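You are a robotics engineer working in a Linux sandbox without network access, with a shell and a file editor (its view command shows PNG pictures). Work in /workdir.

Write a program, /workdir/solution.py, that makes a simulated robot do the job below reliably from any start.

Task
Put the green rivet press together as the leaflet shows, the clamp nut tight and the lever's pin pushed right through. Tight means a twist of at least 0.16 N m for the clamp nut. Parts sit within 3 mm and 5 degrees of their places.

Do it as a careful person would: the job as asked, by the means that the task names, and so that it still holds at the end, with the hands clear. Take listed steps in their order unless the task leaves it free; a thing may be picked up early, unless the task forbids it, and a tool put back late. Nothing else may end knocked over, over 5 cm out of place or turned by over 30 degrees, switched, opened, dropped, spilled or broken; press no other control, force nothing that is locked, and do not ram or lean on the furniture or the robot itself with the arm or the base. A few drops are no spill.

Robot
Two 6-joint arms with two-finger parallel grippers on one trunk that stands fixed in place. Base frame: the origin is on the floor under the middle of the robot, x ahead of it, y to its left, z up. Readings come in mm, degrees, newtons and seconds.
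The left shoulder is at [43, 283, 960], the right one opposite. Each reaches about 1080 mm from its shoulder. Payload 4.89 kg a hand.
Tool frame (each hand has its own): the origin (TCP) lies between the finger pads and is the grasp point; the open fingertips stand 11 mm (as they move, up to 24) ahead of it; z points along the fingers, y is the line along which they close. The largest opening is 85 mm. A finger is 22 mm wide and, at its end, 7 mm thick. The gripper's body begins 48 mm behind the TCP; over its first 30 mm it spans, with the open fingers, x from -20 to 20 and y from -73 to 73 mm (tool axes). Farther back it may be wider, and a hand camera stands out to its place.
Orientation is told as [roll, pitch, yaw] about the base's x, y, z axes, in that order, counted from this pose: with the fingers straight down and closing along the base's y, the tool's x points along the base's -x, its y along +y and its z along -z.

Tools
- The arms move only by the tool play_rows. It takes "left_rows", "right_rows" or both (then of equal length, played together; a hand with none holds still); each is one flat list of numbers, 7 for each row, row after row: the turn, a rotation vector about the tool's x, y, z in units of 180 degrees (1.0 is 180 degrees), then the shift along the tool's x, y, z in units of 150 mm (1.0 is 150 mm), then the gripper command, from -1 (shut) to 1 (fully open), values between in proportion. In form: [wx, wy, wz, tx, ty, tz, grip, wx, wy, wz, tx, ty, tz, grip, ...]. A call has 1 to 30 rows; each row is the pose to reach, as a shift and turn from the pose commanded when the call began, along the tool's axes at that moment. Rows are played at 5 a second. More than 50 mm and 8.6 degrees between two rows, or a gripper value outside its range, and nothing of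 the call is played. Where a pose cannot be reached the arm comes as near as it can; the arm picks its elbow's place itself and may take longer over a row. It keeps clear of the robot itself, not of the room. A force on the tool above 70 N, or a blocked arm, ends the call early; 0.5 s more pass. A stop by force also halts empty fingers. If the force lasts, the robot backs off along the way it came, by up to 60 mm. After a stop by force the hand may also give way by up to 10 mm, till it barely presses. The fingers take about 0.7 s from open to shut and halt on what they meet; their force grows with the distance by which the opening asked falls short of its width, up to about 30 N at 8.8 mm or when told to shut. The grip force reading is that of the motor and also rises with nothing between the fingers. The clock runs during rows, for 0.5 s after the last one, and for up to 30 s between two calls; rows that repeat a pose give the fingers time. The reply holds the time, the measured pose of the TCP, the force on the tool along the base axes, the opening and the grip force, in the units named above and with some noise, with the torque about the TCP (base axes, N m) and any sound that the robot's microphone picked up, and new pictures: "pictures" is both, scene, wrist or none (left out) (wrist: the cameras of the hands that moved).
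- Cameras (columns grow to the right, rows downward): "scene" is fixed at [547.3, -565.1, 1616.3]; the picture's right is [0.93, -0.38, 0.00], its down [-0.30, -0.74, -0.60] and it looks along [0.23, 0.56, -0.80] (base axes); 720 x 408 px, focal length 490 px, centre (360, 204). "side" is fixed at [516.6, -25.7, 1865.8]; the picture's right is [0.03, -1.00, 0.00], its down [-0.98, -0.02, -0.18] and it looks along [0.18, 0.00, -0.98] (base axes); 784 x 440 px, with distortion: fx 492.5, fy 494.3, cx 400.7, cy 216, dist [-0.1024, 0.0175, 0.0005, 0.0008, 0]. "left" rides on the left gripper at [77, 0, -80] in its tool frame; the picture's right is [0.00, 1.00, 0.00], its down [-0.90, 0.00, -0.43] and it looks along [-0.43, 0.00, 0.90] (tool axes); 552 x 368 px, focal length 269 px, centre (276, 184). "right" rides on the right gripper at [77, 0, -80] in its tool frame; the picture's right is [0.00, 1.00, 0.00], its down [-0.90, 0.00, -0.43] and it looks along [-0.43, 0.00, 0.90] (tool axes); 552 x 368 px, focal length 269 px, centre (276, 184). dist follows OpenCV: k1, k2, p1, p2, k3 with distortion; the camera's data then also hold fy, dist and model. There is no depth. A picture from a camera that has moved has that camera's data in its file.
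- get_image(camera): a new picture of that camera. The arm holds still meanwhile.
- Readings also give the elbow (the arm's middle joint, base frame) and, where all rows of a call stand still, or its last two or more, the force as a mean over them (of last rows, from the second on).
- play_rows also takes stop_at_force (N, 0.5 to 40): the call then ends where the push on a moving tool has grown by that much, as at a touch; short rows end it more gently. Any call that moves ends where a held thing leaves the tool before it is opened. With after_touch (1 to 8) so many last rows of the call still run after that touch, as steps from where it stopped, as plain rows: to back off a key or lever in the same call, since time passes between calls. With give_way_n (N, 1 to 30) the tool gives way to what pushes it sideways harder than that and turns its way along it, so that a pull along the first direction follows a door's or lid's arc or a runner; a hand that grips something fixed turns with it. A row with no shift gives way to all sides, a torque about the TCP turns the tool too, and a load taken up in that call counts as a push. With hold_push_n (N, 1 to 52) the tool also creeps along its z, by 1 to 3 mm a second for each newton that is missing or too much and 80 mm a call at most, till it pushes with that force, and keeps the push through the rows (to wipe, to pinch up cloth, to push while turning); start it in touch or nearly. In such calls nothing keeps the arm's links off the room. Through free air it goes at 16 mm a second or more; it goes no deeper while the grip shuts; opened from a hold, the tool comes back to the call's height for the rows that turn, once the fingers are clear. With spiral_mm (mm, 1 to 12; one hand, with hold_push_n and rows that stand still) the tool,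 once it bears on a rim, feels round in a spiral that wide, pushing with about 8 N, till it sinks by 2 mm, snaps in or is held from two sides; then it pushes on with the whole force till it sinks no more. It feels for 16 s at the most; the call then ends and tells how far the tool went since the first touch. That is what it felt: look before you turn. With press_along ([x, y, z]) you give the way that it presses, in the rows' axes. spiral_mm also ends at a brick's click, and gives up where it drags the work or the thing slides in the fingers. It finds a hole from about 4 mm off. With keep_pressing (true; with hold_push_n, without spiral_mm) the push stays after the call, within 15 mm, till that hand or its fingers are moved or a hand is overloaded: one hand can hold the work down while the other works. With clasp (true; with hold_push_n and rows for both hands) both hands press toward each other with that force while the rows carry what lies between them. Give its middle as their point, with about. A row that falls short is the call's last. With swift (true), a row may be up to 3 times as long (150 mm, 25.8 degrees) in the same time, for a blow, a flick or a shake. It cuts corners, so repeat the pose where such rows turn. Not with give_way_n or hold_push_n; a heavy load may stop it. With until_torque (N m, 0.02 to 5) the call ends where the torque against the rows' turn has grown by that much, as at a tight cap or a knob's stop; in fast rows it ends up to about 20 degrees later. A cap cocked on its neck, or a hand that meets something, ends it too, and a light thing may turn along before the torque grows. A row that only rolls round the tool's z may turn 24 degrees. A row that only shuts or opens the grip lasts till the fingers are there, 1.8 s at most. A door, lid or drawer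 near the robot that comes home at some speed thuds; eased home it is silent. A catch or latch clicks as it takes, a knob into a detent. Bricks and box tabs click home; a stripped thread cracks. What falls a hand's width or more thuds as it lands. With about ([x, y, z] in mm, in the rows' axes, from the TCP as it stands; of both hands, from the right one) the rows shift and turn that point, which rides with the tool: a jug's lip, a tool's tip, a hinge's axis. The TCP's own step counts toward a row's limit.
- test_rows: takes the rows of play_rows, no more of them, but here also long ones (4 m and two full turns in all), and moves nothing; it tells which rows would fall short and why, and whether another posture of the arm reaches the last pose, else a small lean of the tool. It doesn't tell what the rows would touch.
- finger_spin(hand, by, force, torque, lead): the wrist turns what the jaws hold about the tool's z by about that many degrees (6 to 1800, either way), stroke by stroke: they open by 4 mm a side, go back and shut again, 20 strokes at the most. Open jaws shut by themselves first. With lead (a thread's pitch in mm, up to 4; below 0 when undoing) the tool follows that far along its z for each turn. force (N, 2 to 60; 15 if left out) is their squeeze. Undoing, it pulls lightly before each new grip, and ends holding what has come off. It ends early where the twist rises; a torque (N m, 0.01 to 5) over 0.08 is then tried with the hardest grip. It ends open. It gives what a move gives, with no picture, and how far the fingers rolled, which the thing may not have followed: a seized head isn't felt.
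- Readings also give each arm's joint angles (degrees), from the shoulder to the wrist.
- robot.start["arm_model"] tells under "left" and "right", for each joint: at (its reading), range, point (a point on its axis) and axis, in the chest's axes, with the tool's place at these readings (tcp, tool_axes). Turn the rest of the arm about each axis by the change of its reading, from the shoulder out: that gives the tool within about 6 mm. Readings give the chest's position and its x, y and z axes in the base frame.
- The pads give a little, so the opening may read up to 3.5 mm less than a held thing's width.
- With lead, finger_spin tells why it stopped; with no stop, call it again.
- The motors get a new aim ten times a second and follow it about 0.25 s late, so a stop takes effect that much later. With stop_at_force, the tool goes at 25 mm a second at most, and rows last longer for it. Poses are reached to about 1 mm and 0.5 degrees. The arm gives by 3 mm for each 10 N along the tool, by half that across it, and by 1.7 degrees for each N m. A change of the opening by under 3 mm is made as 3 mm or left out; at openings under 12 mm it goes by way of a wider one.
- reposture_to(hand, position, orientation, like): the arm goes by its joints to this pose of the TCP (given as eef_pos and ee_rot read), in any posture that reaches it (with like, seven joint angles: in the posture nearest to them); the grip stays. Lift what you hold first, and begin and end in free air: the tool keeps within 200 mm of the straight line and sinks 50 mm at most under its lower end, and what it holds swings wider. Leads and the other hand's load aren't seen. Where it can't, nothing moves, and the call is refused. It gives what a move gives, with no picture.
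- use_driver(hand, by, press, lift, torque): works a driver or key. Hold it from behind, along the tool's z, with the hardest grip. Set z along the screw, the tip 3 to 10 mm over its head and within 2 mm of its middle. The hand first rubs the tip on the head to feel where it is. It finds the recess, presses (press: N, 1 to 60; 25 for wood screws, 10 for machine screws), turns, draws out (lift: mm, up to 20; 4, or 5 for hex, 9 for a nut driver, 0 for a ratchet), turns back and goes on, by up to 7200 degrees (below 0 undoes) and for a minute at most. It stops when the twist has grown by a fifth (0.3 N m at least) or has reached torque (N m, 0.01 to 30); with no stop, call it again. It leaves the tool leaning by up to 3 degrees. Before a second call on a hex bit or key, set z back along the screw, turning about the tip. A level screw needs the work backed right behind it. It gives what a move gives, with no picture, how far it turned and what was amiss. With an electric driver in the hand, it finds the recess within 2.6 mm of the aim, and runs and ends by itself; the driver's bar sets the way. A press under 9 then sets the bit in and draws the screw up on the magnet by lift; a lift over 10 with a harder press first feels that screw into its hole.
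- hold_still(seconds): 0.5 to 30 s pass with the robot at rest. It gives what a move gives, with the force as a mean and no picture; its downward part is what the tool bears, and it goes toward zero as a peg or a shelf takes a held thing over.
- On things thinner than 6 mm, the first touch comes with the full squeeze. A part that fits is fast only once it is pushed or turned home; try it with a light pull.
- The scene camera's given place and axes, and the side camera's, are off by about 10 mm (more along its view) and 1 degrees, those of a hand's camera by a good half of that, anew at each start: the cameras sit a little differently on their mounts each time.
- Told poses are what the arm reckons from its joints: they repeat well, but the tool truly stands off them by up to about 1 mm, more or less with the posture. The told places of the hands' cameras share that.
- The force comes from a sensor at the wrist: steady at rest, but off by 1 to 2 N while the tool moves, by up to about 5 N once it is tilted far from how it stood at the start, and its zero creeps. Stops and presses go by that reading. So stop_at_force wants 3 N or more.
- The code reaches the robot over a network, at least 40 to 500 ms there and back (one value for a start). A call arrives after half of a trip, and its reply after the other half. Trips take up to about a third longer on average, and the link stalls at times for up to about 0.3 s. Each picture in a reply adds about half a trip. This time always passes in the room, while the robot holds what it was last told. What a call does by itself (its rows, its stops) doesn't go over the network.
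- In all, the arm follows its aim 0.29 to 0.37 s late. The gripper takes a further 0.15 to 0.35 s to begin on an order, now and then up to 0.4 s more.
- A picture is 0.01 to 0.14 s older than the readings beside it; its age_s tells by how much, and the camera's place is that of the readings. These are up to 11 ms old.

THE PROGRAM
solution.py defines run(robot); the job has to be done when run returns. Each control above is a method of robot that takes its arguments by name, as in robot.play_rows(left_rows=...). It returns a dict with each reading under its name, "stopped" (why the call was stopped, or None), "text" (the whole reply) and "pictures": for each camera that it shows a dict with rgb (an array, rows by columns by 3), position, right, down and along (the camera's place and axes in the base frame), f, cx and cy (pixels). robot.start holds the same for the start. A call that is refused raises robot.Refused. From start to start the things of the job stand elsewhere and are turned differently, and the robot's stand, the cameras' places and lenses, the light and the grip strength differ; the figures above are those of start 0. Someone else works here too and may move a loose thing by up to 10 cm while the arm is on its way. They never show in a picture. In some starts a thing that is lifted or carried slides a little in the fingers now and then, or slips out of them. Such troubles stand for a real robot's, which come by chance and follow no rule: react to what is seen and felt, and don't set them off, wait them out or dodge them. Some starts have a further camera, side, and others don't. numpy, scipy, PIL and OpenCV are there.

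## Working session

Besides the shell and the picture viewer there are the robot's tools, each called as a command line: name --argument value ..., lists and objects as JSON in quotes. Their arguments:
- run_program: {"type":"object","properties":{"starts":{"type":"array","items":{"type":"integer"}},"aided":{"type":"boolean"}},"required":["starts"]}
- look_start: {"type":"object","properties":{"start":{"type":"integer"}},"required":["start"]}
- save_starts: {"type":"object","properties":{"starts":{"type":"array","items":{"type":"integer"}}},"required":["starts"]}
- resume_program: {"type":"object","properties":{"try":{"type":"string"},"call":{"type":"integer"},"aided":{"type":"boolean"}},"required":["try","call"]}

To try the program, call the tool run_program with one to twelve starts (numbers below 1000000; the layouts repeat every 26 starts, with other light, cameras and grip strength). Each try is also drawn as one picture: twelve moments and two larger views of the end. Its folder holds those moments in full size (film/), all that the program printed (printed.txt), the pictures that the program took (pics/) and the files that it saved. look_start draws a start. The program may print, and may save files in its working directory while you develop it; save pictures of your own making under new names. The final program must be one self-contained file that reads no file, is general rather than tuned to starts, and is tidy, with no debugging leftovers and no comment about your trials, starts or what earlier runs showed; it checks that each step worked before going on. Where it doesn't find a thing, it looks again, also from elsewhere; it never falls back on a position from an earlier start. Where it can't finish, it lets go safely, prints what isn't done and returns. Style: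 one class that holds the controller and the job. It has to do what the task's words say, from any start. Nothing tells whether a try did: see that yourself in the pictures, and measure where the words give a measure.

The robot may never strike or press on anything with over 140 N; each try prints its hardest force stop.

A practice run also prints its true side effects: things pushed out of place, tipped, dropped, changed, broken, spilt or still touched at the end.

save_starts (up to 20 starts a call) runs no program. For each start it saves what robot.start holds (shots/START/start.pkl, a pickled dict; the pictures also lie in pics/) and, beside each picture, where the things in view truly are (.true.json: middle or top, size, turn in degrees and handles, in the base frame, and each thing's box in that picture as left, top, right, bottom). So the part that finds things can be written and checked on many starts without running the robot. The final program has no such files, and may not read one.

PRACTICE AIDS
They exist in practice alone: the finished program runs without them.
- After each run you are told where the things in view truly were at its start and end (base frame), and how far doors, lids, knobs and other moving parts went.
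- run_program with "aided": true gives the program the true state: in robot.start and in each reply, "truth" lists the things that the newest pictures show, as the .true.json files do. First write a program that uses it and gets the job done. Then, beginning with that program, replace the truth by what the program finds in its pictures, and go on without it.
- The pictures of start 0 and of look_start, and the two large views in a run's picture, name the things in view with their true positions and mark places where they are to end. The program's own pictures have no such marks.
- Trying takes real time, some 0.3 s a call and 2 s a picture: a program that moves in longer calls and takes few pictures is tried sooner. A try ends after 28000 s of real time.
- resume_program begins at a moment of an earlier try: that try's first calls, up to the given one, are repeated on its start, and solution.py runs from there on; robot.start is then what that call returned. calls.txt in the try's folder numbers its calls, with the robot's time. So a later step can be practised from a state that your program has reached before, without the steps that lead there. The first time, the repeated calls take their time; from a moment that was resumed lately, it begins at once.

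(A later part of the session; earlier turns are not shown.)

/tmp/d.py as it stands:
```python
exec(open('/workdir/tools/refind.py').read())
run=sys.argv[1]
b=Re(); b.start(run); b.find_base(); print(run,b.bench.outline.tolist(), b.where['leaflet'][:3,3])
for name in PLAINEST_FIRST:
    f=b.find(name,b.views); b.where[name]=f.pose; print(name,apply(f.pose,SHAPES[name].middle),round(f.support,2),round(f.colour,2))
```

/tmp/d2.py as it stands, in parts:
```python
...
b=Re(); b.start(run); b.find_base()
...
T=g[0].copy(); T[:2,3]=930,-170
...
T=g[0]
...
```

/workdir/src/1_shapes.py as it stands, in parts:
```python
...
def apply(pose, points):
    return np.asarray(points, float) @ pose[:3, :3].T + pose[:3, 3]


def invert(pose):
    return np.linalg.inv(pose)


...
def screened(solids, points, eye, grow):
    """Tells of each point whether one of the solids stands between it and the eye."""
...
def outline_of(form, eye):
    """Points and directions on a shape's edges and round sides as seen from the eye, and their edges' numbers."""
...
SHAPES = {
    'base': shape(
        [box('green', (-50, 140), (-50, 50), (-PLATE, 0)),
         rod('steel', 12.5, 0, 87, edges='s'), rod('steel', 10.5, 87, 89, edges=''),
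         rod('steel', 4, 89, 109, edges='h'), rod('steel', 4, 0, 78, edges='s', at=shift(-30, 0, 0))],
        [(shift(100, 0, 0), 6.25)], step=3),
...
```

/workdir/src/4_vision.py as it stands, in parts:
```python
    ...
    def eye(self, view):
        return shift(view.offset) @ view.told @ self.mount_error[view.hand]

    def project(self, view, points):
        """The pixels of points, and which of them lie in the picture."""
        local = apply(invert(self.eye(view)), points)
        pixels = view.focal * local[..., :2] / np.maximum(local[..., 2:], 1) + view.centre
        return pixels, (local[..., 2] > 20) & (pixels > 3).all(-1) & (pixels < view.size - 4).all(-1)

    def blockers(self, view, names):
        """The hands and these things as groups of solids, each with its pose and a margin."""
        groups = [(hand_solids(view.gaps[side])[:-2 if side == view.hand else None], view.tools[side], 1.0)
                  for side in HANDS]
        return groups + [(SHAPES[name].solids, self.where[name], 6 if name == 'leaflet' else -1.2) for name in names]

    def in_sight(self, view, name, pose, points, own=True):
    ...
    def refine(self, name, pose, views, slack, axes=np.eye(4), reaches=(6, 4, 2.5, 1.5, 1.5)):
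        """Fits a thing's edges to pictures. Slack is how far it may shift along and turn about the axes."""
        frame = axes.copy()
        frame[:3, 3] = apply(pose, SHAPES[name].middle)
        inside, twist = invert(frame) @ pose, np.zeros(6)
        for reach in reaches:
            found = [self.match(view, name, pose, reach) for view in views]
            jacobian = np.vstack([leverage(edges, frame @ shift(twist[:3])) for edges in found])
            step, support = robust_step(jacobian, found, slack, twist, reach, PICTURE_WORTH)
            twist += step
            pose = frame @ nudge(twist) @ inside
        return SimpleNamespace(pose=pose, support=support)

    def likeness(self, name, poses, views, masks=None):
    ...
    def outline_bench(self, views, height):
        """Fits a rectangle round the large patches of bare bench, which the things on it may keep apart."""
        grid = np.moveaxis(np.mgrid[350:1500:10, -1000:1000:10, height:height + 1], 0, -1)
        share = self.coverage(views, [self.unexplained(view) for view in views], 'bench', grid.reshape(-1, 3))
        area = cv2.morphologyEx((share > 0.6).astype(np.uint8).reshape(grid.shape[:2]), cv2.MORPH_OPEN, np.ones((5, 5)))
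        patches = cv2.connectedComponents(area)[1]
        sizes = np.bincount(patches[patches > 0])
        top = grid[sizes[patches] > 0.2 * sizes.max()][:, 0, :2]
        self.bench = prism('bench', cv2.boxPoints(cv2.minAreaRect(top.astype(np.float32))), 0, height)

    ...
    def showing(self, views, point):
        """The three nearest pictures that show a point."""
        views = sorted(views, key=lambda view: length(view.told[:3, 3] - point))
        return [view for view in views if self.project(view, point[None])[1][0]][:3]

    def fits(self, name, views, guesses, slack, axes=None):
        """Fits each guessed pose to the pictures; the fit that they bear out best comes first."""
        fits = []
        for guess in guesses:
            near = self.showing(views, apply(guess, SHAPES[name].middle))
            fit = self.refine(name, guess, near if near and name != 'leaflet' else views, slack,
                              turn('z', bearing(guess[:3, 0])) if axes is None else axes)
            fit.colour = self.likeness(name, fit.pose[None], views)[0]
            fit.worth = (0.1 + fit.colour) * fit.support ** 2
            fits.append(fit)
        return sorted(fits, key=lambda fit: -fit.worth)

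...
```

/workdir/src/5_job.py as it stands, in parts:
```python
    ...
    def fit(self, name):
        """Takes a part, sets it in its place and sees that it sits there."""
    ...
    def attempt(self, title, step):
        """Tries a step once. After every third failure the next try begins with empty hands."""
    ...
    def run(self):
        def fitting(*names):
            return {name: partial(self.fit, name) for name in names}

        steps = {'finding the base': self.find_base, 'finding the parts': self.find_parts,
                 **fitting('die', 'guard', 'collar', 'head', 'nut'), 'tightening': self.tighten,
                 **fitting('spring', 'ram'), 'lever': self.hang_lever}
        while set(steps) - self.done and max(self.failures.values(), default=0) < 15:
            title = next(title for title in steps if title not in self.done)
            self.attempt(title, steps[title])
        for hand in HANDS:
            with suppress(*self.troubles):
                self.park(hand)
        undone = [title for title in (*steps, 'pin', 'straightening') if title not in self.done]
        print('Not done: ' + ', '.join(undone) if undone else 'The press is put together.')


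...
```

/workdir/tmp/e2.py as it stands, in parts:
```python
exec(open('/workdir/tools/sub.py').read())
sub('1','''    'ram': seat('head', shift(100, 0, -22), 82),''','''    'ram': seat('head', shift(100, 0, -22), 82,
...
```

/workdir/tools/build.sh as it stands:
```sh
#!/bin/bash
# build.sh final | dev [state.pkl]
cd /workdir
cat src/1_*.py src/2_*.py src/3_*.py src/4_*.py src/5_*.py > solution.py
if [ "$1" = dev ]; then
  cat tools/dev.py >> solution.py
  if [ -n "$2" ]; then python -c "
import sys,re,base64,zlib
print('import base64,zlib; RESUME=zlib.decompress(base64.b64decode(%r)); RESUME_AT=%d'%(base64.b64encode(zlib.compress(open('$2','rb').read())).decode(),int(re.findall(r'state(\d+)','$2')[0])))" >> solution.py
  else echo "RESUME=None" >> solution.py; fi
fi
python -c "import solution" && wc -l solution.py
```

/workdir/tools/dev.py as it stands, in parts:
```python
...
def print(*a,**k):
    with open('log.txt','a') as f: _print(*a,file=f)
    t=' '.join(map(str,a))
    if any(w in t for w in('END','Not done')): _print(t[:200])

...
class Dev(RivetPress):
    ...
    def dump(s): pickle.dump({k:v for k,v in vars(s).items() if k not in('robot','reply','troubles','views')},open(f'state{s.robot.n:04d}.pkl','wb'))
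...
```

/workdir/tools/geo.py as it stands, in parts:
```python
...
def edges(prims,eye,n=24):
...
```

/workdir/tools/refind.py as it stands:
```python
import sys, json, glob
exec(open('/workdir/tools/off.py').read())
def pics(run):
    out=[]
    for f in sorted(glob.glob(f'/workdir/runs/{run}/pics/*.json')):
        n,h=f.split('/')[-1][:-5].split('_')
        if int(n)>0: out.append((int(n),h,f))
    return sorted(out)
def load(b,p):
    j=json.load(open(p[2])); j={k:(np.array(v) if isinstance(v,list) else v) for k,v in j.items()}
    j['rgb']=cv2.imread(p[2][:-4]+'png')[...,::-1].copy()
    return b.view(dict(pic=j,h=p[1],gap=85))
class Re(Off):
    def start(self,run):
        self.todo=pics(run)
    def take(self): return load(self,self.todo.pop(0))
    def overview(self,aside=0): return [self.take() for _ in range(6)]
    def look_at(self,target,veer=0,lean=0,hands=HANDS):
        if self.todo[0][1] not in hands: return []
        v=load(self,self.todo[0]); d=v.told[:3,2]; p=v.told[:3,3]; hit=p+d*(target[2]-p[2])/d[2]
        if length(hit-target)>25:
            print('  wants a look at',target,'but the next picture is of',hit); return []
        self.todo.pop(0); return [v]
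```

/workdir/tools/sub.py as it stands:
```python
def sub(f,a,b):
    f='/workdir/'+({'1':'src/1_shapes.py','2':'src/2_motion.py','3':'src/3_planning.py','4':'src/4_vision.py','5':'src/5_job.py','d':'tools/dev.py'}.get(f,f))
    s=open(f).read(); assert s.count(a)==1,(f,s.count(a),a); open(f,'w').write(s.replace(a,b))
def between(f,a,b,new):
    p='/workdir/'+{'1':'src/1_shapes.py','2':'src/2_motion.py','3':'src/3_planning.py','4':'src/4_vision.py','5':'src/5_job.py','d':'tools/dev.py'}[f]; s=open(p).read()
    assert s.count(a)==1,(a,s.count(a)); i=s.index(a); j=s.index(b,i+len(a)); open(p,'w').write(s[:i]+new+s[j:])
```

```bash
cd /workdir; export OMP_NUM_THREADS=1 OPENBLAS_NUM_THREADS=1
sed -n 238,243p src/1_shapes.py; sed -n 425,445p src/1_shapes.py
cat >> /tmp/d2.py <<'E'
print(T)
for v in b.showing(b.views,T[:3,3]):
    P=apply(T,outline_of(SHAPES[name], apply(invert(T), b.eye(v)[:3, 3]))[0])
    print(len(P), b.project(v,P)[1].sum(), b.in_sight(v,name,T,P).sum(), b.in_sight(v,name,T,P,own=False).sum())
    for s,fr,mg in b.blockers(v,set(b.where)): print('   ',round(screened(s,apply(invert(fr),P),apply(invert(fr),b.eye(v)[:3,3]),mg).mean(),3),end='')
    print()
pickle.dump({k:v for k,v in vars(b).items() if k not in('robot',)},open(f'/tmp/{run}.pkl','wb'))
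E
python /tmp/d2.py 051_start72 | tail -10
```

```text
    'die': shape(
        [rod('brass', 10.95, 14.1, 32.6), rod('brass', 9.5, 32.6, 34.3, edges='h'),
         rod('brass', 5.8, 1, 14.1, edges='ls'), rod('brass', 4.8, 0, 1, edges='')], step=1.5),
    'guard': shape(
        [rod('brass', 22, 0, 18, edges='sh', bore=18.3), rod('brass', 22, 0, 5, edges='l', bore=11.6)]),
    'collar': shape(
    'lever': [grip((108, 0, 1), 10, 1, lean=20, leeway=11, facing=(-1, 0, 0)),
              grip((90, 0, 1), 10, 1, cost=1, lean=25, leeway=6, facing=(-1, 0, 0)),
              spare((75, 0, 1), 10, 1), spare((55, 0, 1), 10, 1), spare((142, 0, 0), 23.4, cost=5)],
    'pin': [grip((0, 0, -14), 18, lean=15), spare((0, 0, 15), 8), spare((0, 0, 3), 58, 2)],
}
RESTS = {name: [rest()] for name in SEATS}
RESTS.update(die=[rest(height=36)], lever=[rest(pitch=-1.1), rest(pitch=3.2, height=0.3)], pin=[rest(90)])
STOPS = {name: [rest(), rest(90)] for name in SEATS}
STOPS.update(head=[rest(), rest(90), rest(90, 180)], ram=[rest(84.75), rest()], lever=[rest(pitch=-1.1)],
             pin=[rest(90)])
FALLS = {
    'die': [rest(), rest(90), rest(180)],
    'guard': [rest(90), rest(180)],
    'collar': [rest(90)],
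    'head': [rest(90), rest(-90)],
    'nut': [rest(90), rest(180)],
    'spring': [rest(90), rest(78, height=110), rest(height=111)],
    'ram': [rest(84.75), rest(180)],
    'lever': [rest(90, -2.7)],
    'pin': [rest()],
}
[[   1.     0.     0.   936.1]
 [   0.     1.     0.  -169.9]
 [   0.     0.     1.   776. ]
 [   0.     0.     0.     1. ]]
193 193 145 193
    0.0    0.0    0.0    0.0    0.0    0.0    0.0    0.0    0.0    0.0
193 193 0 0
    1.0    0.0    0.0    0.0    0.0    0.0    0.0    0.0    0.0    0.0
193 193 151 193
    0.0    0.0    0.0    0.0    0.0    0.0    0.0    0.0    0.0    0.0
```

```bash
cd /workdir; export OMP_NUM_THREADS=1 OPENBLAS_NUM_THREADS=1
cat > /tmp/e.py <<'E'
exec(open('/workdir/tools/sub.py').read())
sub('4','cv2.MORPH_OPEN, np.ones((5, 5)))','cv2.MORPH_OPEN, np.ones((7, 7)))')
sub('4','''        return SimpleNamespace(pose=pose, support=support)
''','''        unseen = found[0].wanted / (found[0].wanted + sum(edges.shares.sum() for edges in found))
        return SimpleNamespace(pose=pose, support=support, unseen=unseen)
''')
sub('4','''        """Fits each guessed pose to the pictures; the fit that they bear out best comes first."""
''','''        """Fits each guessed pose to the pictures; the fit that they bear out best comes first.

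        A thing that is too far off to show distinct edges is judged by its colour."""
''')
sub('4','fit.worth = (0.1 + fit.colour) * fit.support ** 2','fit.worth = (0.1 + fit.colour) * max(fit.support, 0.4 * fit.unseen) ** 2')
sub('5','''        while set(steps) - self.done and max(self.failures.values(), default=0) < 15:
            title = next(title for title in steps if title not in self.done)
            self.attempt(title, steps[title])
''','''        while set(steps) - self.done:
            title = next(title for title in steps if title not in self.done)
            self.attempt(title, steps[title])
            if self.failures[title] >= (4 if title.startswith('finding') else 15):
                break
''')
E
python /tmp/e.py; grep -n "\.worth" src/*.py; ls -ld --time-style=full-iso runs/04[6-9]* runs/05* | awk '{print $6,substr($7,1,8),$9}' | head -70
python /tmp/d.py 051_start72 > /tmp/a72.txt 2>&1 & python /tmp/d.py 051_start73 > /tmp/a81.txt 2>&1; wait; cat /tmp/a72.txt /tmp/a81.txt
```

```text
src/4_vision.py:221:            fit.worth = (0.1 + fit.colour) * max(fit.support, 0.4 * fit.unseen) ** 2
src/4_vision.py:223:        return sorted(fits, key=lambda fit: -fit.worth)
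src/4_vision.py:238:        fit = max(fits, key=lambda fit: fit.worth)
src/4_vision.py:265:        fit = max(fits, key=lambda fit: fit.worth)
src/4_vision.py:269:            fit = rival if rival.worth > 1.3 * fit.worth else fit
src/4_vision.py:369:                clear = fit.support > 0.55 or (number > 1 and fit.worth > (0.11 if number < 5 else FAINTEST))
src/5_job.py:51:            if fit.support < 0.7 and (fit.worth < FAINTEST or fit.colour < 0.12):
src/5_job.py:236:        if fit.worth < max(least, FAINTEST):
src/5_job.py:247:        return self.sits(name, views, goal, 0.75 * rival.worth * elsewhere)
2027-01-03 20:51:34 runs/046_start54
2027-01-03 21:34:15 runs/046_start55
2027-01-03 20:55:21 runs/046_start58
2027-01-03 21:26:26 runs/046_start59
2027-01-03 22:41:06 runs/047_start59
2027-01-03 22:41:21 runs/047_start60
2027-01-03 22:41:06 runs/047_start61
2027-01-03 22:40:56 runs/047_start62
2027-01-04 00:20:34 runs/048_start20
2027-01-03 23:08:40 runs/048_start21
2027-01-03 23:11:17 runs/048_start22
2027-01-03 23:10:19 runs/048_start23
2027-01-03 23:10:28 runs/048_start24
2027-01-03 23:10:15 runs/048_start25
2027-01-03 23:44:21 runs/048_start63
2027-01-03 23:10:48 runs/048_start64
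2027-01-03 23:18:15 runs/048_start65
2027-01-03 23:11:58 runs/048_start66
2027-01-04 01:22:01 runs/049_start20
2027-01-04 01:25:56 runs/049_start63
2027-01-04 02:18:04 runs/050_start20
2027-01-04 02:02:45 runs/050_start55
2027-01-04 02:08:23 runs/050_start57
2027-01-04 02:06:27 runs/050_start63
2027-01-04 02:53:46 runs/051_start67
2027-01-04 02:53:16 runs/051_start68
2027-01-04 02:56:43 runs/051_start69
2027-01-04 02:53:46 runs/051_start70
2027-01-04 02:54:04 runs/051_start71
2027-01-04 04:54:52 runs/051_start72
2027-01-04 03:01:18 runs/051_start73
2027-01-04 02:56:27 runs/051_start78
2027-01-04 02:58:40 runs/051_start79
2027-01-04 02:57:16 runs/051_start80
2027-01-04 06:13:10 runs/051_start81
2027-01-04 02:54:38 runs/051_start86
051_start72 [[630.0, -590.0], [1330.0, -590.0], [1330.0, 690.0], [630.0, 690.0]] [973.7  37.2 741.2]
head [879.6 479.7 786.3] 0.86 0.63
lever [ 772.5 -253.4  751.8] 0.82 0.83
collar [742.  -17.5 770.4] 0.92 0.61
guard [925.1 103.3 749. ] 0.74 0.57
spring [729.2  53.5 755.4] 0.88 0.61
nut [856.7 259.4 748.6] 0.9 0.73
die [ 936.  -169.9  793.2] 0.0 0.48
ram [726.9 -73.9 787.2] 0.76 0.7
pin [ 788.6 -352.5  747.8] 0.74 0.58
051_start73 [[576.7832641601562, 688.6695556640625], [608.9069213867188, -596.27734375], [1303.472900390625, -578.9132080078125], [1271.34912109375, 706.03369140625]] [1055.   -17.4  740.9]
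head [657.4   6.5 786.2] 0.87 0.54
lever [ 673.6 -238.2  751.7] 0.89 0.87
collar [950.  102.5 770.4] 0.92 0.65
guard [923.1 246.6 749.5] 0.91 0.7
spring [ 757.1 -357.5  754.8] 0.66 0.64
nut [799.2 268.7 748. ] 0.93 0.76
die [ 880.3 -170.4  793.1] 0.63 0.36
ram [ 784.9 -212.5  787.4] 0.85 0.67
pin [ 887.1 -335.3  747.8] 0.82 0.54
```

```bash
cd /workdir; sed -n 40,56p src/5_job.py; sed -n 226,250p src/5_job.py; tools/build.sh final; awk 'length>120' solution.py; wc -l solution.py; python -c "import solution"; diff solution_051.py solution.py; cp solution.py solution_052.py
```

```text
    def pick(self, plan):
        """Takes a thing as planned, watching it on the way down; False if the plan no longer suits."""
        hand, name = plan.hand, plan.name
        self.park(self.other(hand), self.where[name], plan.goal)
        self.opening[hand] = plan.opening
        self.travel(hand, shift(0, 0, 55) @ self.where[name] @ plan.reach)
        for above, below in ((55, 22), (22, 0)):
            before, views = self.where[name], [self.look(hand)]
            unmoved = self.fits(name, views, [before], (1, 1, 0.3, 0.2, 0.2, 1))[0]
            fit = max(self.polish(name, views, [before]), unmoved, key=lambda fit: fit.support)
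            if fit.support < 0.7 and (fit.worth < FAINTEST or fit.colour < 0.12):
                self.lose(name)
                self.move_by(hand, (0, 0, 40), pace=10)
                return False
            self.where[name] = pose = self.aligned(before, fit.pose) if name in ROUND else fit.pose
            if (self.apart(name, before, pose) > 10 or abs((pose @ plan.reach)[2, 1]) > 0.1
            advance = (self.aim[mover] - lined_up[mover])[:3, 3] @ inward * inward
            self.move(mover, shift(advance + searches[mover].pop(0)) @ lined_up[mover], pace=1.5, stop_at_force=8)
            force = min(force + 2, forces[1])
        pose = self.check_hold(hand, self.watch(hand, *helpers))
        if length((pose - self.places(load.name)[0][0])[:3, 3]) > 1.25 * short:
            raise RuntimeError(f'the {load.name} has shifted in the fingers')

    def sits(self, name, views, goal, least=0):
        """Tells whether a part is seen in its place. If it is seen close by, its pose is noted as well."""
        fit = self.fits(name, views, [goal], (1, 1, 1.5, 1, 1, 1.5))[0]
        if fit.worth < max(least, FAINTEST):
            return False
        self.where[name] = fit.pose
        return length(apply(fit.pose, SHAPES[name].middle) - apply(goal, SHAPES[name].middle)) < 2.5

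    def inspect(self, name):
        """Tells whether pictures from several sides show a part in its place rather than fallen near it."""
        goal = self.places(name)[0][0]
        views = [view for veer in (-50, 20, 90) for view in self.look_at(apply(goal, SHAPES[name].middle), veer, 15)]
        rival = self.find(name, views, fallen=True)
        elsewhere = self.apart(name, rival.pose, self.aligned(rival.pose, goal)) > 3
        return self.sits(name, views, goal, 0.75 * rival.worth * elsewhere)

    # ------------------------------------------------------------ the steps

1643 solution.py
1643 solution.py
868c868,869
<         return SimpleNamespace(pose=pose, support=support)
---
>         unseen = found[0].wanted / (found[0].wanted + sum(edges.shares.sum() for edges in found))
>         return SimpleNamespace(pose=pose, support=support, unseen=unseen)
909a911
>         """Fits a rectangle round the large patches of bare bench, which the things on it may keep apart."""
912,914c914,917
<         area = cv2.morphologyEx((share > 0.6).astype(np.uint8).reshape(grid.shape[:2]), cv2.MORPH_OPEN, np.ones((5, 5)))
<         _, pieces, sizes, _ = cv2.connectedComponentsWithStats(area)
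<         top = grid[pieces == 1 + sizes[1:, cv2.CC_STAT_AREA].argmax()][:, 0, :2]
---
>         area = cv2.morphologyEx((share > 0.6).astype(np.uint8).reshape(grid.shape[:2]), cv2.MORPH_OPEN, np.ones((7, 7)))
>         patches = cv2.connectedComponents(area)[1]
>         sizes = np.bincount(patches[patches > 0])
>         top = grid[sizes[patches] > 0.2 * sizes.max()][:, 0, :2]
965c968,970
<         """Fits each guessed pose to the pictures; the fit that they bear out best comes first."""
---
>         """Fits each guessed pose to the pictures; the fit that they bear out best comes first.
> 
>         A thing that is too far off to show distinct edges is judged by its colour."""
972c977
<             fit.worth = (0.1 + fit.colour) * fit.support ** 2
---
>             fit.worth = (0.1 + fit.colour) * max(fit.support, 0.4 * fit.unseen) ** 2
1153a1159
>         views = list(self.views)
1156c1162
<                 self.locate(name, self.views)
---
>                 self.locate(name, views)
1158c1164
<             fit = self.find_fixture(name, self.views)
---
>             fit = self.find_fixture(name, views)
1160c1166
<                 fit = self.find_fixture(name, self.views + self.look_at(apply(fit.pose, SHAPES[name].middle), 60))
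---
>                 fit = self.find_fixture(name, views + self.look_at(apply(fit.pose, SHAPES[name].middle), 60))
1624c1630
<         while set(steps) - self.done and max(self.failures.values(), default=0) < 15:
---
>         while set(steps) - self.done:
1626a1633,1634
>             if self.failures[title] >= (4 if title.startswith('finding') else 15):
>                 break
```

run_program --starts '[74,75,76,77,82,83,84,85,87,88,98,107]'

```text
start 74: the program ran to its end; ended at 1375 s after 575 calls; force stops 0; side effects: none; picture: runs/052_start74/film.png
truly, at the start (base frame, mm): brass rivet die middle [880.0, -170.0, 793.0], turned -90.0 degrees; die guard middle [901.0, 76.0, 749.0], turned 42.0 degrees; column collar middle [637.0, -54.0, 770.0], turned -163.0 degrees; press head middle [829.0, 374.0, 786.0], turned 58.0 degrees; return spring middle [901.0, -51.0, 755.0], turned 143.0 degrees; press ram middle [701.0, -29.0, 787.0], turned -81.0 degrees; press lever middle [705.0, -210.0, 758.0], turned -90.0 degrees; pivot pin middle [892.0, -344.0, 748.0], turned -52.0 degrees; clamp nut middle [975.0, 325.0, 748.0], turned -140.0 degrees
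truly, at the end (base frame, mm): brass rivet die middle [790.0, 0.0, 763.0], turned -135.0 degrees; die guard middle [790.0, 0.0, 769.0], turned 20.0 degrees; column collar middle [790.0, 99.0, 790.0], turned 120.0 degrees; press head middle [790.0, 61.0, 866.0], turned -90.0 degrees; return spring middle [790.0, 0.0, 864.0], turned -141.0 degrees; press ram middle [790.0, 0.0, 844.0], turned -36.0 degrees; press lever middle [789.0, -66.0, 898.0], turned -90.0 degrees; pivot pin middle [779.0, 36.0, 901.0], turned -90.0 degrees; clamp nut middle [790.0, 100.0, 858.0], turned -174.0 degrees
nut: the nut has slipped out
nut: the nut has slipped out
The press is put together.

start 75: the program ran to its end; ended at 1480 s after 561 calls; force stops 0; side effects: none; picture: runs/052_start75/film.png
truly, at the start (base frame, mm): brass rivet die middle [880.0, -170.0, 793.0], turned -90.0 degrees; die guard middle [654.0, 337.0, 749.0], turned 121.0 degrees; column collar middle [891.0, 251.0, 770.0], turned -166.0 degrees; press head middle [662.0, 17.0, 786.0], turned 117.0 degrees; return spring middle [1010.0, -334.0, 755.0], turned -132.0 degrees; press ram middle [810.0, -237.0, 787.0], turned 66.0 degrees; press lever middle [840.0, -60.0, 751.0], turned -124.0 degrees; pivot pin middle [837.0, -303.0, 748.0], turned -89.0 degrees; clamp nut middle [778.0, 397.0, 748.0], turned 20.0 degrees
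truly, at the end (base frame, mm): brass rivet die middle [790.0, 0.0, 763.0], turned -135.0 degrees; die guard middle [790.0, 1.0, 769.0], turned 76.0 degrees; column collar middle [790.0, 100.0, 790.0], turned 118.0 degrees; press head middle [790.0, 61.0, 866.0], turned -90.0 degrees; return spring middle [790.0, 0.0, 864.0], turned -44.0 degrees; press ram middle [790.0, 0.0, 844.0], turned 111.0 degrees; press lever middle [790.0, -66.0, 897.0], turned -90.0 degrees; pivot pin middle [779.0, 36.0, 901.0], turned -90.0 degrees; clamp nut middle [790.0, 100.0, 858.0], turned -43.0 degrees
head: the left hand was stopped on its way
The press is put together.

start 76: the program ran to its end; ended at 1257 s after 536 calls; force stops 0; side effects: none; picture: runs/052_start76/film.png
truly, at the start (base frame, mm): brass rivet die middle [880.0, -170.0, 793.0], turned -90.0 degrees; die guard middle [757.0, 311.0, 749.0], turned -163.0 degrees; column collar middle [747.0, 215.0, 770.0], turned -92.0 degrees; press head middle [679.0, 24.0, 786.0], turned 92.0 degrees; return spring middle [924.0, -106.0, 755.0], turned 86.0 degrees; press ram middle [833.0, -177.0, 787.0], turned 175.0 degrees; press lever middle [690.0, -300.0, 751.0], turned -57.0 degrees; pivot pin middle [961.0, -231.0, 748.0], turned -81.0 degrees; clamp nut middle [842.0, 214.0, 748.0], turned 59.0 degrees
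truly, at the end (base frame, mm): brass rivet die middle [790.0, 0.0, 763.0], turned -90.0 degrees; die guard middle [790.0, 1.0, 769.0], turned 121.0 degrees; column collar middle [790.0, 99.0, 790.0], turned -152.0 degrees; press head middle [790.0, 61.0, 866.0], turned -91.0 degrees; return spring middle [789.0, -1.0, 864.0], turned 161.0 degrees; press ram middle [789.0, 0.0, 844.0], turned -140.0 degrees; press lever middle [790.0, -67.0, 897.0], turned -90.0 degrees; pivot pin middle [779.0, 36.0, 901.0], turned -89.0 degrees; clamp nut middle [790.0, 100.0, 858.0], turned -6.0 degrees
The press is put together.

start 77: the program ran to its end; ended at 1385 s after 612 calls; force stops 0; side effects: none; picture: runs/052_start77/film.png
truly, at the start (base frame, mm): brass rivet die middle [880.0, -170.0, 793.0], turned -90.0 degrees; die guard middle [714.0, 401.0, 749.0], turned 41.0 degrees; column collar middle [859.0, 370.0, 770.0], turned 38.0 degrees; press head middle [678.0, 219.0, 786.0], turned -138.0 degrees; return spring middle [766.0, -122.0, 755.0], turned 4.0 degrees; press ram middle [854.0, 45.0, 787.0], turned -47.0 degrees; press lever middle [630.0, -133.0, 751.0], turned 85.0 degrees; pivot pin middle [780.0, -252.0, 748.0], turned -73.0 degrees; clamp nut middle [891.0, 277.0, 748.0], turned 134.0 degrees
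truly, at the end (base frame, mm): brass rivet die middle [790.0, 0.0, 763.0], turned -135.0 degrees; die guard middle [791.0, 0.0, 769.0], turned 71.0 degrees; column collar middle [790.0, 100.0, 790.0], turned -52.0 degrees; press head middle [791.0, 61.0, 866.0], turned -89.0 degrees; return spring middle [792.0, 1.0, 864.0], turned 64.0 degrees; press ram middle [791.0, 1.0, 844.0], turned -92.0 degrees; press lever middle [791.0, -65.0, 898.0], turned -90.0 degrees; pivot pin middle [780.0, 37.0, 901.0], turned -89.0 degrees; clamp nut middle [790.0, 100.0, 858.0], turned 77.0 degrees
lever: the lever does not go in
The press is put together.

start 82: the program ran to its end; ended at 1631 s after 634 calls; force stops 0; side effects: none; picture: runs/052_start82/film.png
truly, at the start (base frame, mm): brass rivet die middle [930.0, -220.0, 793.0], turned -90.0 degrees; die guard middle [902.0, 314.0, 749.0], turned 12.0 degrees; column collar middle [672.0, 103.0, 770.0], turned -103.0 degrees; press head middle [805.0, 397.0, 786.0], turned 172.0 degrees; return spring middle [718.0, 22.0, 755.0], turned 168.0 degrees; press ram middle [922.0, -128.0, 787.0], turned 100.0 degrees; press lever middle [816.0, -200.0, 753.0], turned -112.0 degrees; pivot pin middle [789.0, -380.0, 748.0], turned -63.0 degrees; clamp nut middle [1007.0, 191.0, 748.0], turned -28.0 degrees
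truly, at the end (base frame, mm): brass rivet die middle [840.0, -50.0, 763.0], turned -90.0 degrees; die guard middle [840.0, -49.0, 769.0], turned 27.0 degrees; column collar middle [840.0, 50.0, 790.0], turned -149.0 degrees; press head middle [840.0, 10.0, 866.0], turned -90.0 degrees; return spring middle [839.0, -51.0, 864.0], turned -117.0 degrees; press ram middle [839.0, -50.0, 844.0], turned 157.0 degrees; press lever middle [840.0, -116.0, 898.0], turned -90.0 degrees; pivot pin middle [830.0, -14.0, 901.0], turned -89.0 degrees; clamp nut middle [840.0, 50.0, 858.0], turned -42.0 degrees
nut: the fingers missed the nut
ram: the ram has slipped out
lever: the right hand was stopped on its way
The press is put together.

start 83: the program ran to its end; ended at 1405 s after 558 calls; force stops 0; side effects: none; picture: runs/052_start83/film.png
truly, at the start (base frame, mm): brass rivet die middle [880.0, -270.0, 793.0], turned -90.0 degrees; die guard middle [905.0, 139.0, 749.0], turned -94.0 degrees; column collar middle [639.0, -32.0, 770.0], turned 152.0 degrees; press head middle [697.0, 249.0, 786.0], turned -165.0 degrees; return spring middle [791.0, -355.0, 755.0], turned 54.0 degrees; press ram middle [727.0, -331.0, 787.0], turned 54.0 degrees; press lever middle [620.0, -255.0, 751.0], turned 100.0 degrees; pivot pin middle [953.0, -273.0, 748.0], turned -60.0 degrees; clamp nut middle [907.0, -5.0, 748.0], turned 115.0 degrees
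truly, at the end (base frame, mm): brass rivet die middle [790.0, -100.0, 763.0], turned -90.0 degrees; die guard middle [789.0, -100.0, 769.0], turned -80.0 degrees; column collar middle [790.0, 0.0, 790.0], turned -165.0 degrees; press head middle [790.0, -39.0, 866.0], turned -90.0 degrees; return spring middle [790.0, -100.0, 864.0], turned -46.0 degrees; press ram middle [789.0, -100.0, 844.0], turned 114.0 degrees; press lever middle [789.0, -165.0, 898.0], turned -90.0 degrees; pivot pin middle [779.0, -63.0, 901.0], turned -90.0 degrees; clamp nut middle [790.0, 0.0, 858.0], turned 97.0 degrees
The press is put together.

start 84: the program ran to its end; ended at 1370 s after 597 calls; force stops 0; side effects: none; picture: runs/052_start84/film.png
truly, at the start (base frame, mm): brass rivet die middle [880.0, -220.0, 793.0], turned -90.0 degrees; die guard middle [976.0, 256.0, 749.0], turned -73.0 degrees; column collar middle [964.0, 11.0, 770.0], turned 148.0 degrees; press head middle [744.0, 342.0, 786.0], turned 136.0 degrees; return spring middle [781.0, 157.0, 755.0], turned -45.0 degrees; press ram middle [911.0, -145.0, 787.0], turned 178.0 degrees; press lever middle [730.0, -323.0, 751.0], turned 76.0 degrees; pivot pin middle [890.0, -365.0, 748.0], turned -104.0 degrees; clamp nut middle [885.0, 166.0, 748.0], turned 111.0 degrees
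truly, at the end (base frame, mm): brass rivet die middle [790.0, -50.0, 763.0], turned -45.0 degrees; die guard middle [789.0, -50.0, 769.0], turned -58.0 degrees; column collar middle [790.0, 49.0, 790.0], turned 104.0 degrees; press head middle [790.0, 11.0, 866.0], turned -90.0 degrees; return spring middle [790.0, -50.0, 864.0], turned 60.0 degrees; press ram middle [791.0, -49.0, 844.0], turned -167.0 degrees; press lever middle [790.0, -116.0, 898.0], turned -90.0 degrees; pivot pin middle [779.0, -14.0, 901.0], turned -89.0 degrees; clamp nut middle [790.0, 50.0, 858.0], turned 78.0 degrees
The press is put together.

start 85: the program ran to its end; ended at 1421 s after 522 calls; force stops 0; side effects: none; picture: runs/052_start85/film.png
truly, at the start (base frame, mm): brass rivet die middle [880.0, -170.0, 793.0], turned -90.0 degrees; die guard middle [905.0, 435.0, 749.0], turned -14.0 degrees; column collar middle [834.0, 220.0, 770.0], turned 82.0 degrees; press head middle [762.0, 415.0, 786.0], turned 108.0 degrees; return spring middle [1039.0, -196.0, 755.0], turned 91.0 degrees; press ram middle [637.0, -262.0, 787.0], turned 72.0 degrees; press lever middle [725.0, -63.0, 751.0], turned -31.0 degrees; pivot pin middle [958.0, -321.0, 748.0], turned -85.0 degrees; clamp nut middle [856.0, 294.0, 748.0], turned 70.0 degrees
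truly, at the end (base frame, mm): brass rivet die middle [790.0, 0.0, 763.0], turned -135.0 degrees; die guard middle [790.0, 0.0, 769.0], turned -74.0 degrees; column collar middle [790.0, 100.0, 790.0], turned 21.0 degrees; press head middle [790.0, 61.0, 866.0], turned -90.0 degrees; return spring middle [790.0, 0.0, 864.0], turned 120.0 degrees; press ram middle [790.0, 0.0, 844.0], turned 132.0 degrees; press lever middle [790.0, -66.0, 898.0], turned -90.0 degrees; pivot pin middle [779.0, 36.0, 901.0], turned -89.0 degrees; clamp nut middle [790.0, 100.0, 858.0], turned 22.0 degrees
The press is put together.

start 87: the program ran to its end; ended at 1322 s after 535 calls; force stops 0; side effects: none; picture: runs/052_start87/film.png
truly, at the start (base frame, mm): brass rivet die middle [880.0, -220.0, 793.0], turned -90.0 degrees; die guard middle [861.0, 223.0, 749.0], turned 65.0 degrees; column collar middle [884.0, 119.0, 770.0], turned -85.0 degrees; press head middle [729.0, 259.0, 786.0], turned 98.0 degrees; return spring middle [665.0, -339.0, 755.0], turned -75.0 degrees; press ram middle [748.0, -421.0, 787.0], turned -63.0 degrees; press lever middle [753.0, -267.0, 751.0], turned 100.0 degrees; pivot pin middle [951.0, -257.0, 748.0], turned -82.0 degrees; clamp nut middle [999.0, 98.0, 748.0], turned 172.0 degrees
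truly, at the end (base frame, mm): brass rivet die middle [790.0, -50.0, 763.0], turned -90.0 degrees; die guard middle [791.0, -50.0, 769.0], turned 21.0 degrees; column collar middle [790.0, 50.0, 790.0], turned -160.0 degrees; press head middle [790.0, 11.0, 866.0], turned -90.0 degrees; return spring middle [790.0, -50.0, 864.0], turned 29.0 degrees; press ram middle [790.0, -50.0, 844.0], turned 56.0 degrees; press lever middle [790.0, -115.0, 898.0], turned -90.0 degrees; pivot pin middle [780.0, -13.0, 901.0], turned -90.0 degrees; clamp nut middle [790.0, 50.0, 858.0], turned -177.0 degrees
The press is put together.

start 88: the program ran to its end; ended at 1619 s after 628 calls; force stops 0; side effects: none; picture: runs/052_start88/film.png
truly, at the start (base frame, mm): brass rivet die middle [880.0, -120.0, 793.0], turned -90.0 degrees; die guard middle [640.0, 152.0, 749.0], turned -108.0 degrees; column collar middle [900.0, 141.0, 770.0], turned -126.0 degrees; press head middle [723.0, 365.0, 786.0], turned 22.0 degrees; return spring middle [939.0, 259.0, 755.0], turned -127.0 degrees; press ram middle [924.0, -1.0, 787.0], turned -108.0 degrees; press lever middle [725.0, -187.0, 751.0], turned -100.0 degrees; pivot pin middle [893.0, -256.0, 748.0], turned -123.0 degrees; clamp nut middle [886.0, 378.0, 748.0], turned 154.0 degrees
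truly, at the end (base frame, mm): brass rivet die middle [790.0, 50.0, 763.0], turned -90.0 degrees; die guard middle [790.0, 50.0, 769.0], turned -93.0 degrees; column collar middle [790.0, 150.0, 790.0], turned 132.0 degrees; press head middle [790.0, 110.0, 866.0], turned -90.0 degrees; return spring middle [790.0, 49.0, 864.0], turned -38.0 degrees; press ram middle [790.0, 49.0, 844.0], turned -79.0 degrees; press lever middle [789.0, -17.0, 898.0], turned -90.0 degrees; pivot pin middle [779.0, 85.0, 901.0], turned -89.0 degrees; clamp nut middle [790.0, 150.0, 858.0], turned 106.0 degrees
collar: the collar has slipped out
head: the head has slipped out
lever: the fingers met something on the way to the lever
The press is put together.

start 98: the program ran to its end; ended at 1283 s after 558 calls; force stops 0; side effects: none; picture: runs/052_start98/film.png
truly, at the start (base frame, mm): brass rivet die middle [930.0, -170.0, 793.0], turned -90.0 degrees; die guard middle [924.0, 103.0, 749.0], turned -167.0 degrees; column collar middle [742.0, -17.0, 770.0], turned -169.0 degrees; press head middle [879.0, 480.0, 786.0], turned -43.0 degrees; return spring middle [729.0, 53.0, 755.0], turned -61.0 degrees; press ram middle [727.0, -73.0, 787.0], turned -109.0 degrees; press lever middle [772.0, -253.0, 751.0], turned -180.0 degrees; pivot pin middle [790.0, -351.0, 748.0], turned -82.0 degrees; clamp nut middle [856.0, 259.0, 748.0], turned -142.0 degrees
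truly, at the end (base frame, mm): brass rivet die middle [840.0, 0.0, 763.0], turned -89.0 degrees; die guard middle [839.0, -1.0, 769.0], turned 163.0 degrees; column collar middle [840.0, 100.0, 790.0], turned -170.0 degrees; press head middle [840.0, 60.0, 866.0], turned -90.0 degrees; return spring middle [841.0, -1.0, 864.0], turned 27.0 degrees; press ram middle [840.0, 0.0, 844.0], turned -109.0 degrees; press lever middle [840.0, -67.0, 897.0], turned -90.0 degrees; pivot pin middle [830.0, 35.0, 901.0], turned -88.0 degrees; clamp nut middle [840.0, 100.0, 858.0], turned 170.0 degrees
The press is put together.

start 107: the program ran to its end; ended at 1292 s after 546 calls; force stops 0; side effects: none; picture: runs/052_start107/film.png
truly, at the start (base frame, mm): brass rivet die middle [880.0, -70.0, 793.0], turned -90.0 degrees; die guard middle [632.0, 390.0, 749.0], turned 24.0 degrees; column collar middle [918.0, 234.0, 770.0], turned -154.0 degrees; press head middle [843.0, 488.0, 786.0], turned 100.0 degrees; return spring middle [706.0, 30.0, 755.0], turned 87.0 degrees; press ram middle [715.0, 246.0, 787.0], turned -3.0 degrees; press lever middle [771.0, -125.0, 751.0], turned -79.0 degrees; pivot pin middle [864.0, -193.0, 748.0], turned -98.0 degrees; clamp nut middle [845.0, 299.0, 748.0], turned -113.0 degrees
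truly, at the end (base frame, mm): brass rivet die middle [790.0, 100.0, 763.0], turned -90.0 degrees; die guard middle [790.0, 100.0, 769.0], turned -36.0 degrees; column collar middle [790.0, 200.0, 790.0], turned -102.0 degrees; press head middle [790.0, 161.0, 866.0], turned -90.0 degrees; return spring middle [790.0, 100.0, 864.0], turned 101.0 degrees; press ram middle [790.0, 100.0, 844.0], turned 55.0 degrees; press lever middle [789.0, 33.0, 897.0], turned -90.0 degrees; pivot pin middle [779.0, 136.0, 901.0], turned -90.0 degrees; clamp nut middle [790.0, 200.0, 858.0], turned -102.0 degrees
The press is put together.
```

View /workdir/runs/052_start88/film.png

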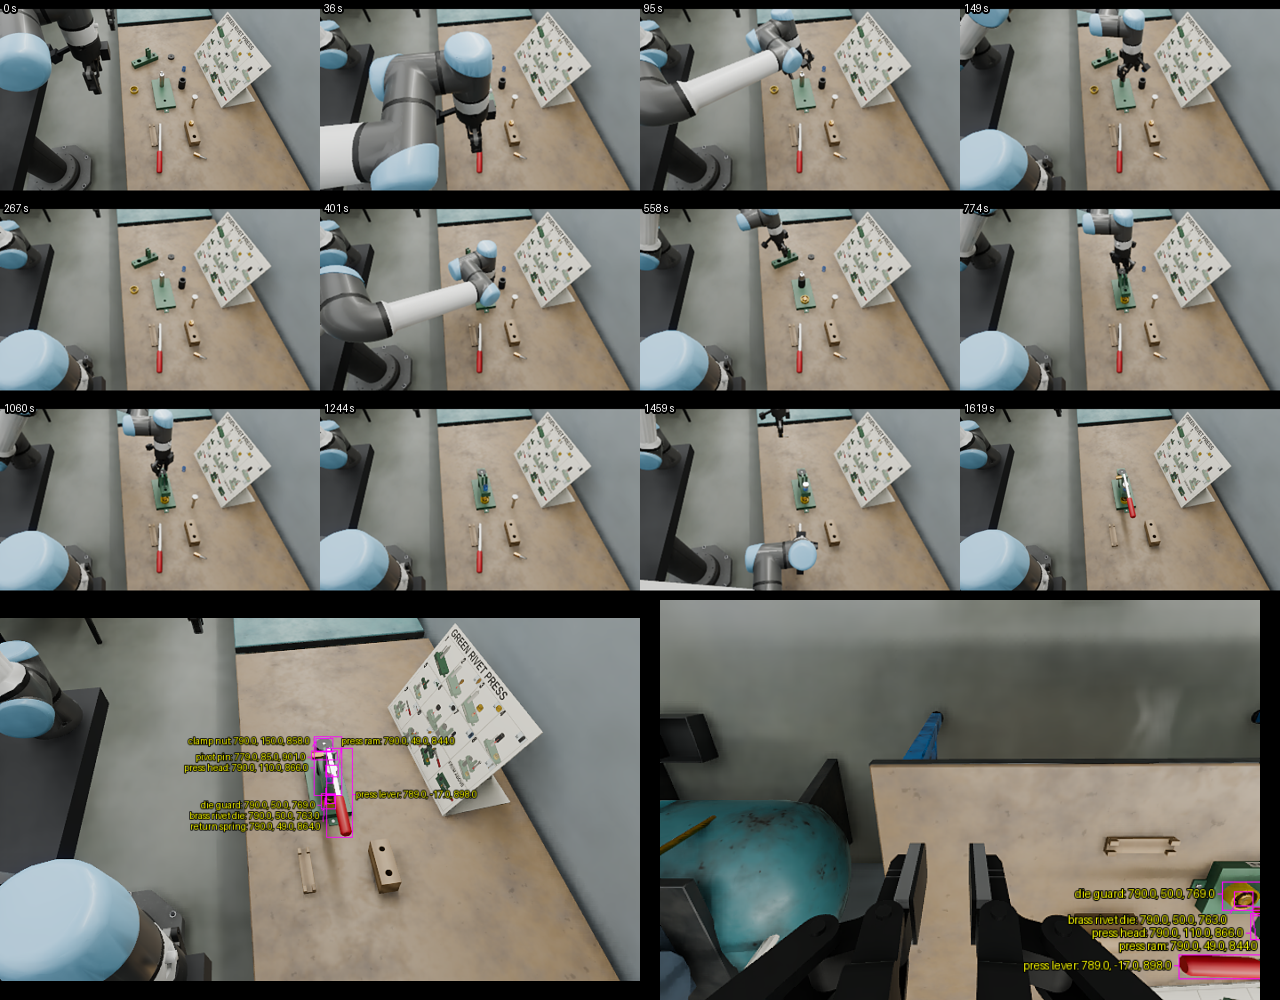

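```bash
cd /workdir; grep -n "def tighten" -A62 src/5_job.py; head -c 1500 runs/052_start75/calls.txt; ls runs/052_start75; grep -n "finger_spin" runs/052_start75/calls.txt; grep -n "stopped on its way\|met something" -B14 -A3 src/*.py
```

```text
283:    def tighten(self):
284-        """Runs the nut down in quarter turns that keep the fingers clear of the fork, then nips it up."""
285-        base = self.where['base']
286-        options = [(hand, bearing(base[:3, 0]) + flip) for hand in HANDS for flip in (0, 180)]
287-
288-        def on_nut(yaw, height):
289-            return shift(apply(base, (0, 0, height + 5))) @ attitude(yaw) @ shift(0, 0, -fingertip(41))
290-
291-        def strain(hand, yaw):
292-            postures = [self.posture(hand, on_nut(yaw + angle, 130)) for angle in (-50, 0, 50)]
293-            return postures[1].stretch + 1000 * (abs(postures[1].roll) > 118)
294-
295-        hand, yaw = min(options, key=lambda option: strain(*option))
296-        height = apply(invert(base), self.where['nut'][:3, 3])[2]
297-        self.park(self.other(hand))
298-        self.opening[hand] = 52
299-        self.travel(hand, on_nut(yaw + 45, height + 30))
300-        base = shift(-self.anchored_look(hand).offset) @ base
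301-        for _ in range(45):
302-            self.move(hand, on_nut(yaw + 45, height), pace=5, twirl=8.4)
303-            self.set_fingers(hand, 0)
304-            if abs(self.gap(hand) - 41) > 2.5:
305-                self.set_fingers(hand, 50)
306-                raise RuntimeError('the fingers missed the nut')
307-            height = max(90, height - PITCH / 4)
308-            self.where['nut'] = self.where['base'] @ shift(0, 0, height)
309-            free = self.move(hand, on_nut(yaw - 45, height), twirl=3.5 if height < 93 else 8.4, until_torque=0.095)
310-            self.set_fingers(hand, 50)
311-            if not free and self.nip_up(hand, yaw):
312-                self.move_by(hand, (0, 0, 35), pace=8)
313-                if not self.sits('nut', self.watch(hand), self.where['base'] @ shift(0, 0, 90)):
314-                    raise RuntimeError('the nut is tight but not down on the head')
315-                return
316-        raise RuntimeError('the nut does not get tight')
317-
318-    def nip_up(self, hand, yaw):
319-        """Turns the nut on by single degrees till it is tight, with a margin for the sensor's noise."""
320-        left = wrap(bearing(-self.aim[hand][:3, 0]) - yaw) + 45
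321-        if left < 45:
322-            self.move(hand, self.aim[hand] @ turn('z', -30 * ((90 - left) // 30)))
323-        slack = []
324-        for _ in range(6):
325-            self.follow(hand, [self.aim[hand]])
326-            slack.append(self.twist(hand))
327-        self.set_fingers(hand, 0)
328-        twists = [0, 0]
329-        while len(twists) < 45 and np.median(twists[-3:]) < TIGHT:
330-            self.follow(hand, [self.aim[hand] @ turn('z', 1)] * 2)
331-            twists.append(self.twist(hand) - np.mean(slack))
332-        self.set_fingers(hand, 50)
333-        return np.median(twists[-3:]) >= TIGHT
334-
335-    def drive_home(self, hand):
336-        """Lets go of the pin, pushes on its head with the shut fingertips and tells whether it is right through."""
337-        goals, way_out = self.places('pin')
338-        outward, end = unit(way_out), apply(goals[0], (0, 0, -25.8)) - (0, 0, 3)
339-
340-        def way():
341-            return end - apply(self.tool(hand), (-11, 0, fingertip(0)))
342-
343-        self.let_go(hand)
344-        self.move_by(hand, 45 * outward, pace=8)
345-        self.set_fingers(hand, 0)
1 2.7 s play_rows
2 4.1 s play_rows
3 7.5 s play_rows
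4 8.9 s play_rows
5 9.3 s get_image
6 13.8 s play_rows
7 15.2 s play_rows
8 16.7 s play_rows
9 18.2 s play_rows
10 18.6 s get_image
11 24.1 s play_rows
12 25.6 s play_rows
13 27.0 s play_rows
14 27.4 s get_image
15 31.9 s play_rows
16 33.4 s play_rows
17 34.8 s play_rows
18 38.2 s play_rows
19 39.7 s play_rows
20 40.1 s get_image
21 44.5 s play_rows
22 46.0 s play_rows
23 46.4 s get_image
24 51.8 s play_rows
25 53.2 s play_rows
26 53.7 s get_image
27 69.5 s play_rows
28 70.9 s play_rows
29 71.3 s get_image
30 75.6 s play_rows
31 77.0 s play_rows
32 77.4 s get_image
33 82.1 s play_rows
34 83.6 s play_rows
35 84.0 s get_image
36 88.5 s play_rows
37 90.0 s play_rows
38 90.5 s get_image
39 94.9 s play_rows
40 96.3 s play_rows
41 96.7 s get_image
42 104.0 s play_rows
43 106.0 s play_rows
44 107.4 s play_rows
45 113.3 s play_rows
46 116.2 s play_rows
47 117.7 s play_rows
48 119.2 s play_rows
49 119.6 s get_image
50 123.8 s play_rows
51 125.2 s play_rows
52 125.7 s get_image
53 130.6 s play_rows
54 132.0 s play_rows
55 132.5 s get_image
56 137.6 s play_rows
57 139.0 s play_rows
58 139.4 s get_image
59 143.7 s play_rows
60 145.2 s play_rows
61 146.7 s play_rows
62 147.1 s get_image
63 181.8 s play_rows
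64 183.2 s play_rows
65 184.7 s play_rows
66 186.1 s play_rows
67 186.5 s get_image
68 195.6 s play_rows
69 197.0 s play_rows
70 197.4 s get_image
71 206.5 s play_rows
72 207.9 s play_rows
73 209.3 s play_rows
74 215.3 s play_rows
7calls.txt
film
film.png
pics
printed.txt
solution.py
src/2_motion.py-108-        def room(poses):
src/2_motion.py-109-            return min(self.clearance(hand, pose, gap, cloud, self.held.get(hand)) for pose in poses)
src/2_motion.py-110-
src/2_motion.py-111-        for height in max(start[2, 3], goal[2, 3]) + np.arange(0, 260, 20):
src/2_motion.py-112-            corners = [start] + [shift(0, 0, height - end[2, 3]) @ end for end in (start, goal)] + [goal]
src/2_motion.py-113-            up, across, down = ([self.within_reach(hand, pose) for pose in self.route(hand, *leg, pace=25)]
src/2_motion.py-114-                                for leg in zip(corners, corners[1:]))
src/2_motion.py-115-            ways.append((min(room(across), 15 * room(up[2:] + down), 18), up + across + down))
src/2_motion.py-116-            if ways[-1][0] >= 18:
src/2_motion.py-117-                break
src/2_motion.py-118-        margin, poses = max(ways, key=lambda way: way[0])
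src/2_motion.py-119-        if margin < 1:
src/2_motion.py-120-            raise RuntimeError(f'there is no free way for the {hand} hand')
src/2_motion.py-121-        if not self.follow(hand, poses):
src/2_motion.py:122:            raise RuntimeError(f'the {hand} hand was stopped on its way')
src/2_motion.py-123-        self.settle(hand, goal)
src/2_motion.py-124-
src/2_motion.py-125-    def park(self, hand, *work):
--
src/5_job.py-49-            unmoved = self.fits(name, views, [before], (1, 1, 0.3, 0.2, 0.2, 1))[0]
src/5_job.py-50-            fit = max(self.polish(name, views, [before]), unmoved, key=lambda fit: fit.support)
src/5_job.py-51-            if fit.support < 0.7 and (fit.worth < FAINTEST or fit.colour < 0.12):
src/5_job.py-52-                self.lose(name)
src/5_job.py-53-                self.move_by(hand, (0, 0, 40), pace=10)
src/5_job.py-54-                return False
src/5_job.py-55-            self.where[name] = pose = self.aligned(before, fit.pose) if name in ROUND else fit.pose
src/5_job.py-56-            if (self.apart(name, before, pose) > 10 or abs((pose @ plan.reach)[2, 1]) > 0.1
src/5_job.py-57-                    or self.taking(hand, plan, pose, self.obstacles(without=name))[0] == np.inf):
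src/5_job.py-58-                return False
src/5_job.py-59-            self.settle(hand, shift(0, 0, above) @ pose @ plan.reach)
src/5_job.py-60-            self.move(hand, shift(0, 0, below) @ pose @ plan.reach, pace=4, stop_at_force=5)
src/5_job.py-61-            if self.tool(hand)[2, 3] - (pose @ plan.reach)[2, 3] > below + 2.5:
src/5_job.py-62-                self.lose(name)
src/5_job.py:63:                raise self.mishap(name, f'the fingers met something on the way to the {name}')
src/5_job.py-64-        self.set_fingers(hand, 0)
src/5_job.py-65-        plan.origin = self.where[name] @ plan.reach @ invert(plan.grip)
src/5_job.py-66-        plan.trusted, plan.doubtful, plan.outside = plan.grip, False, None
```

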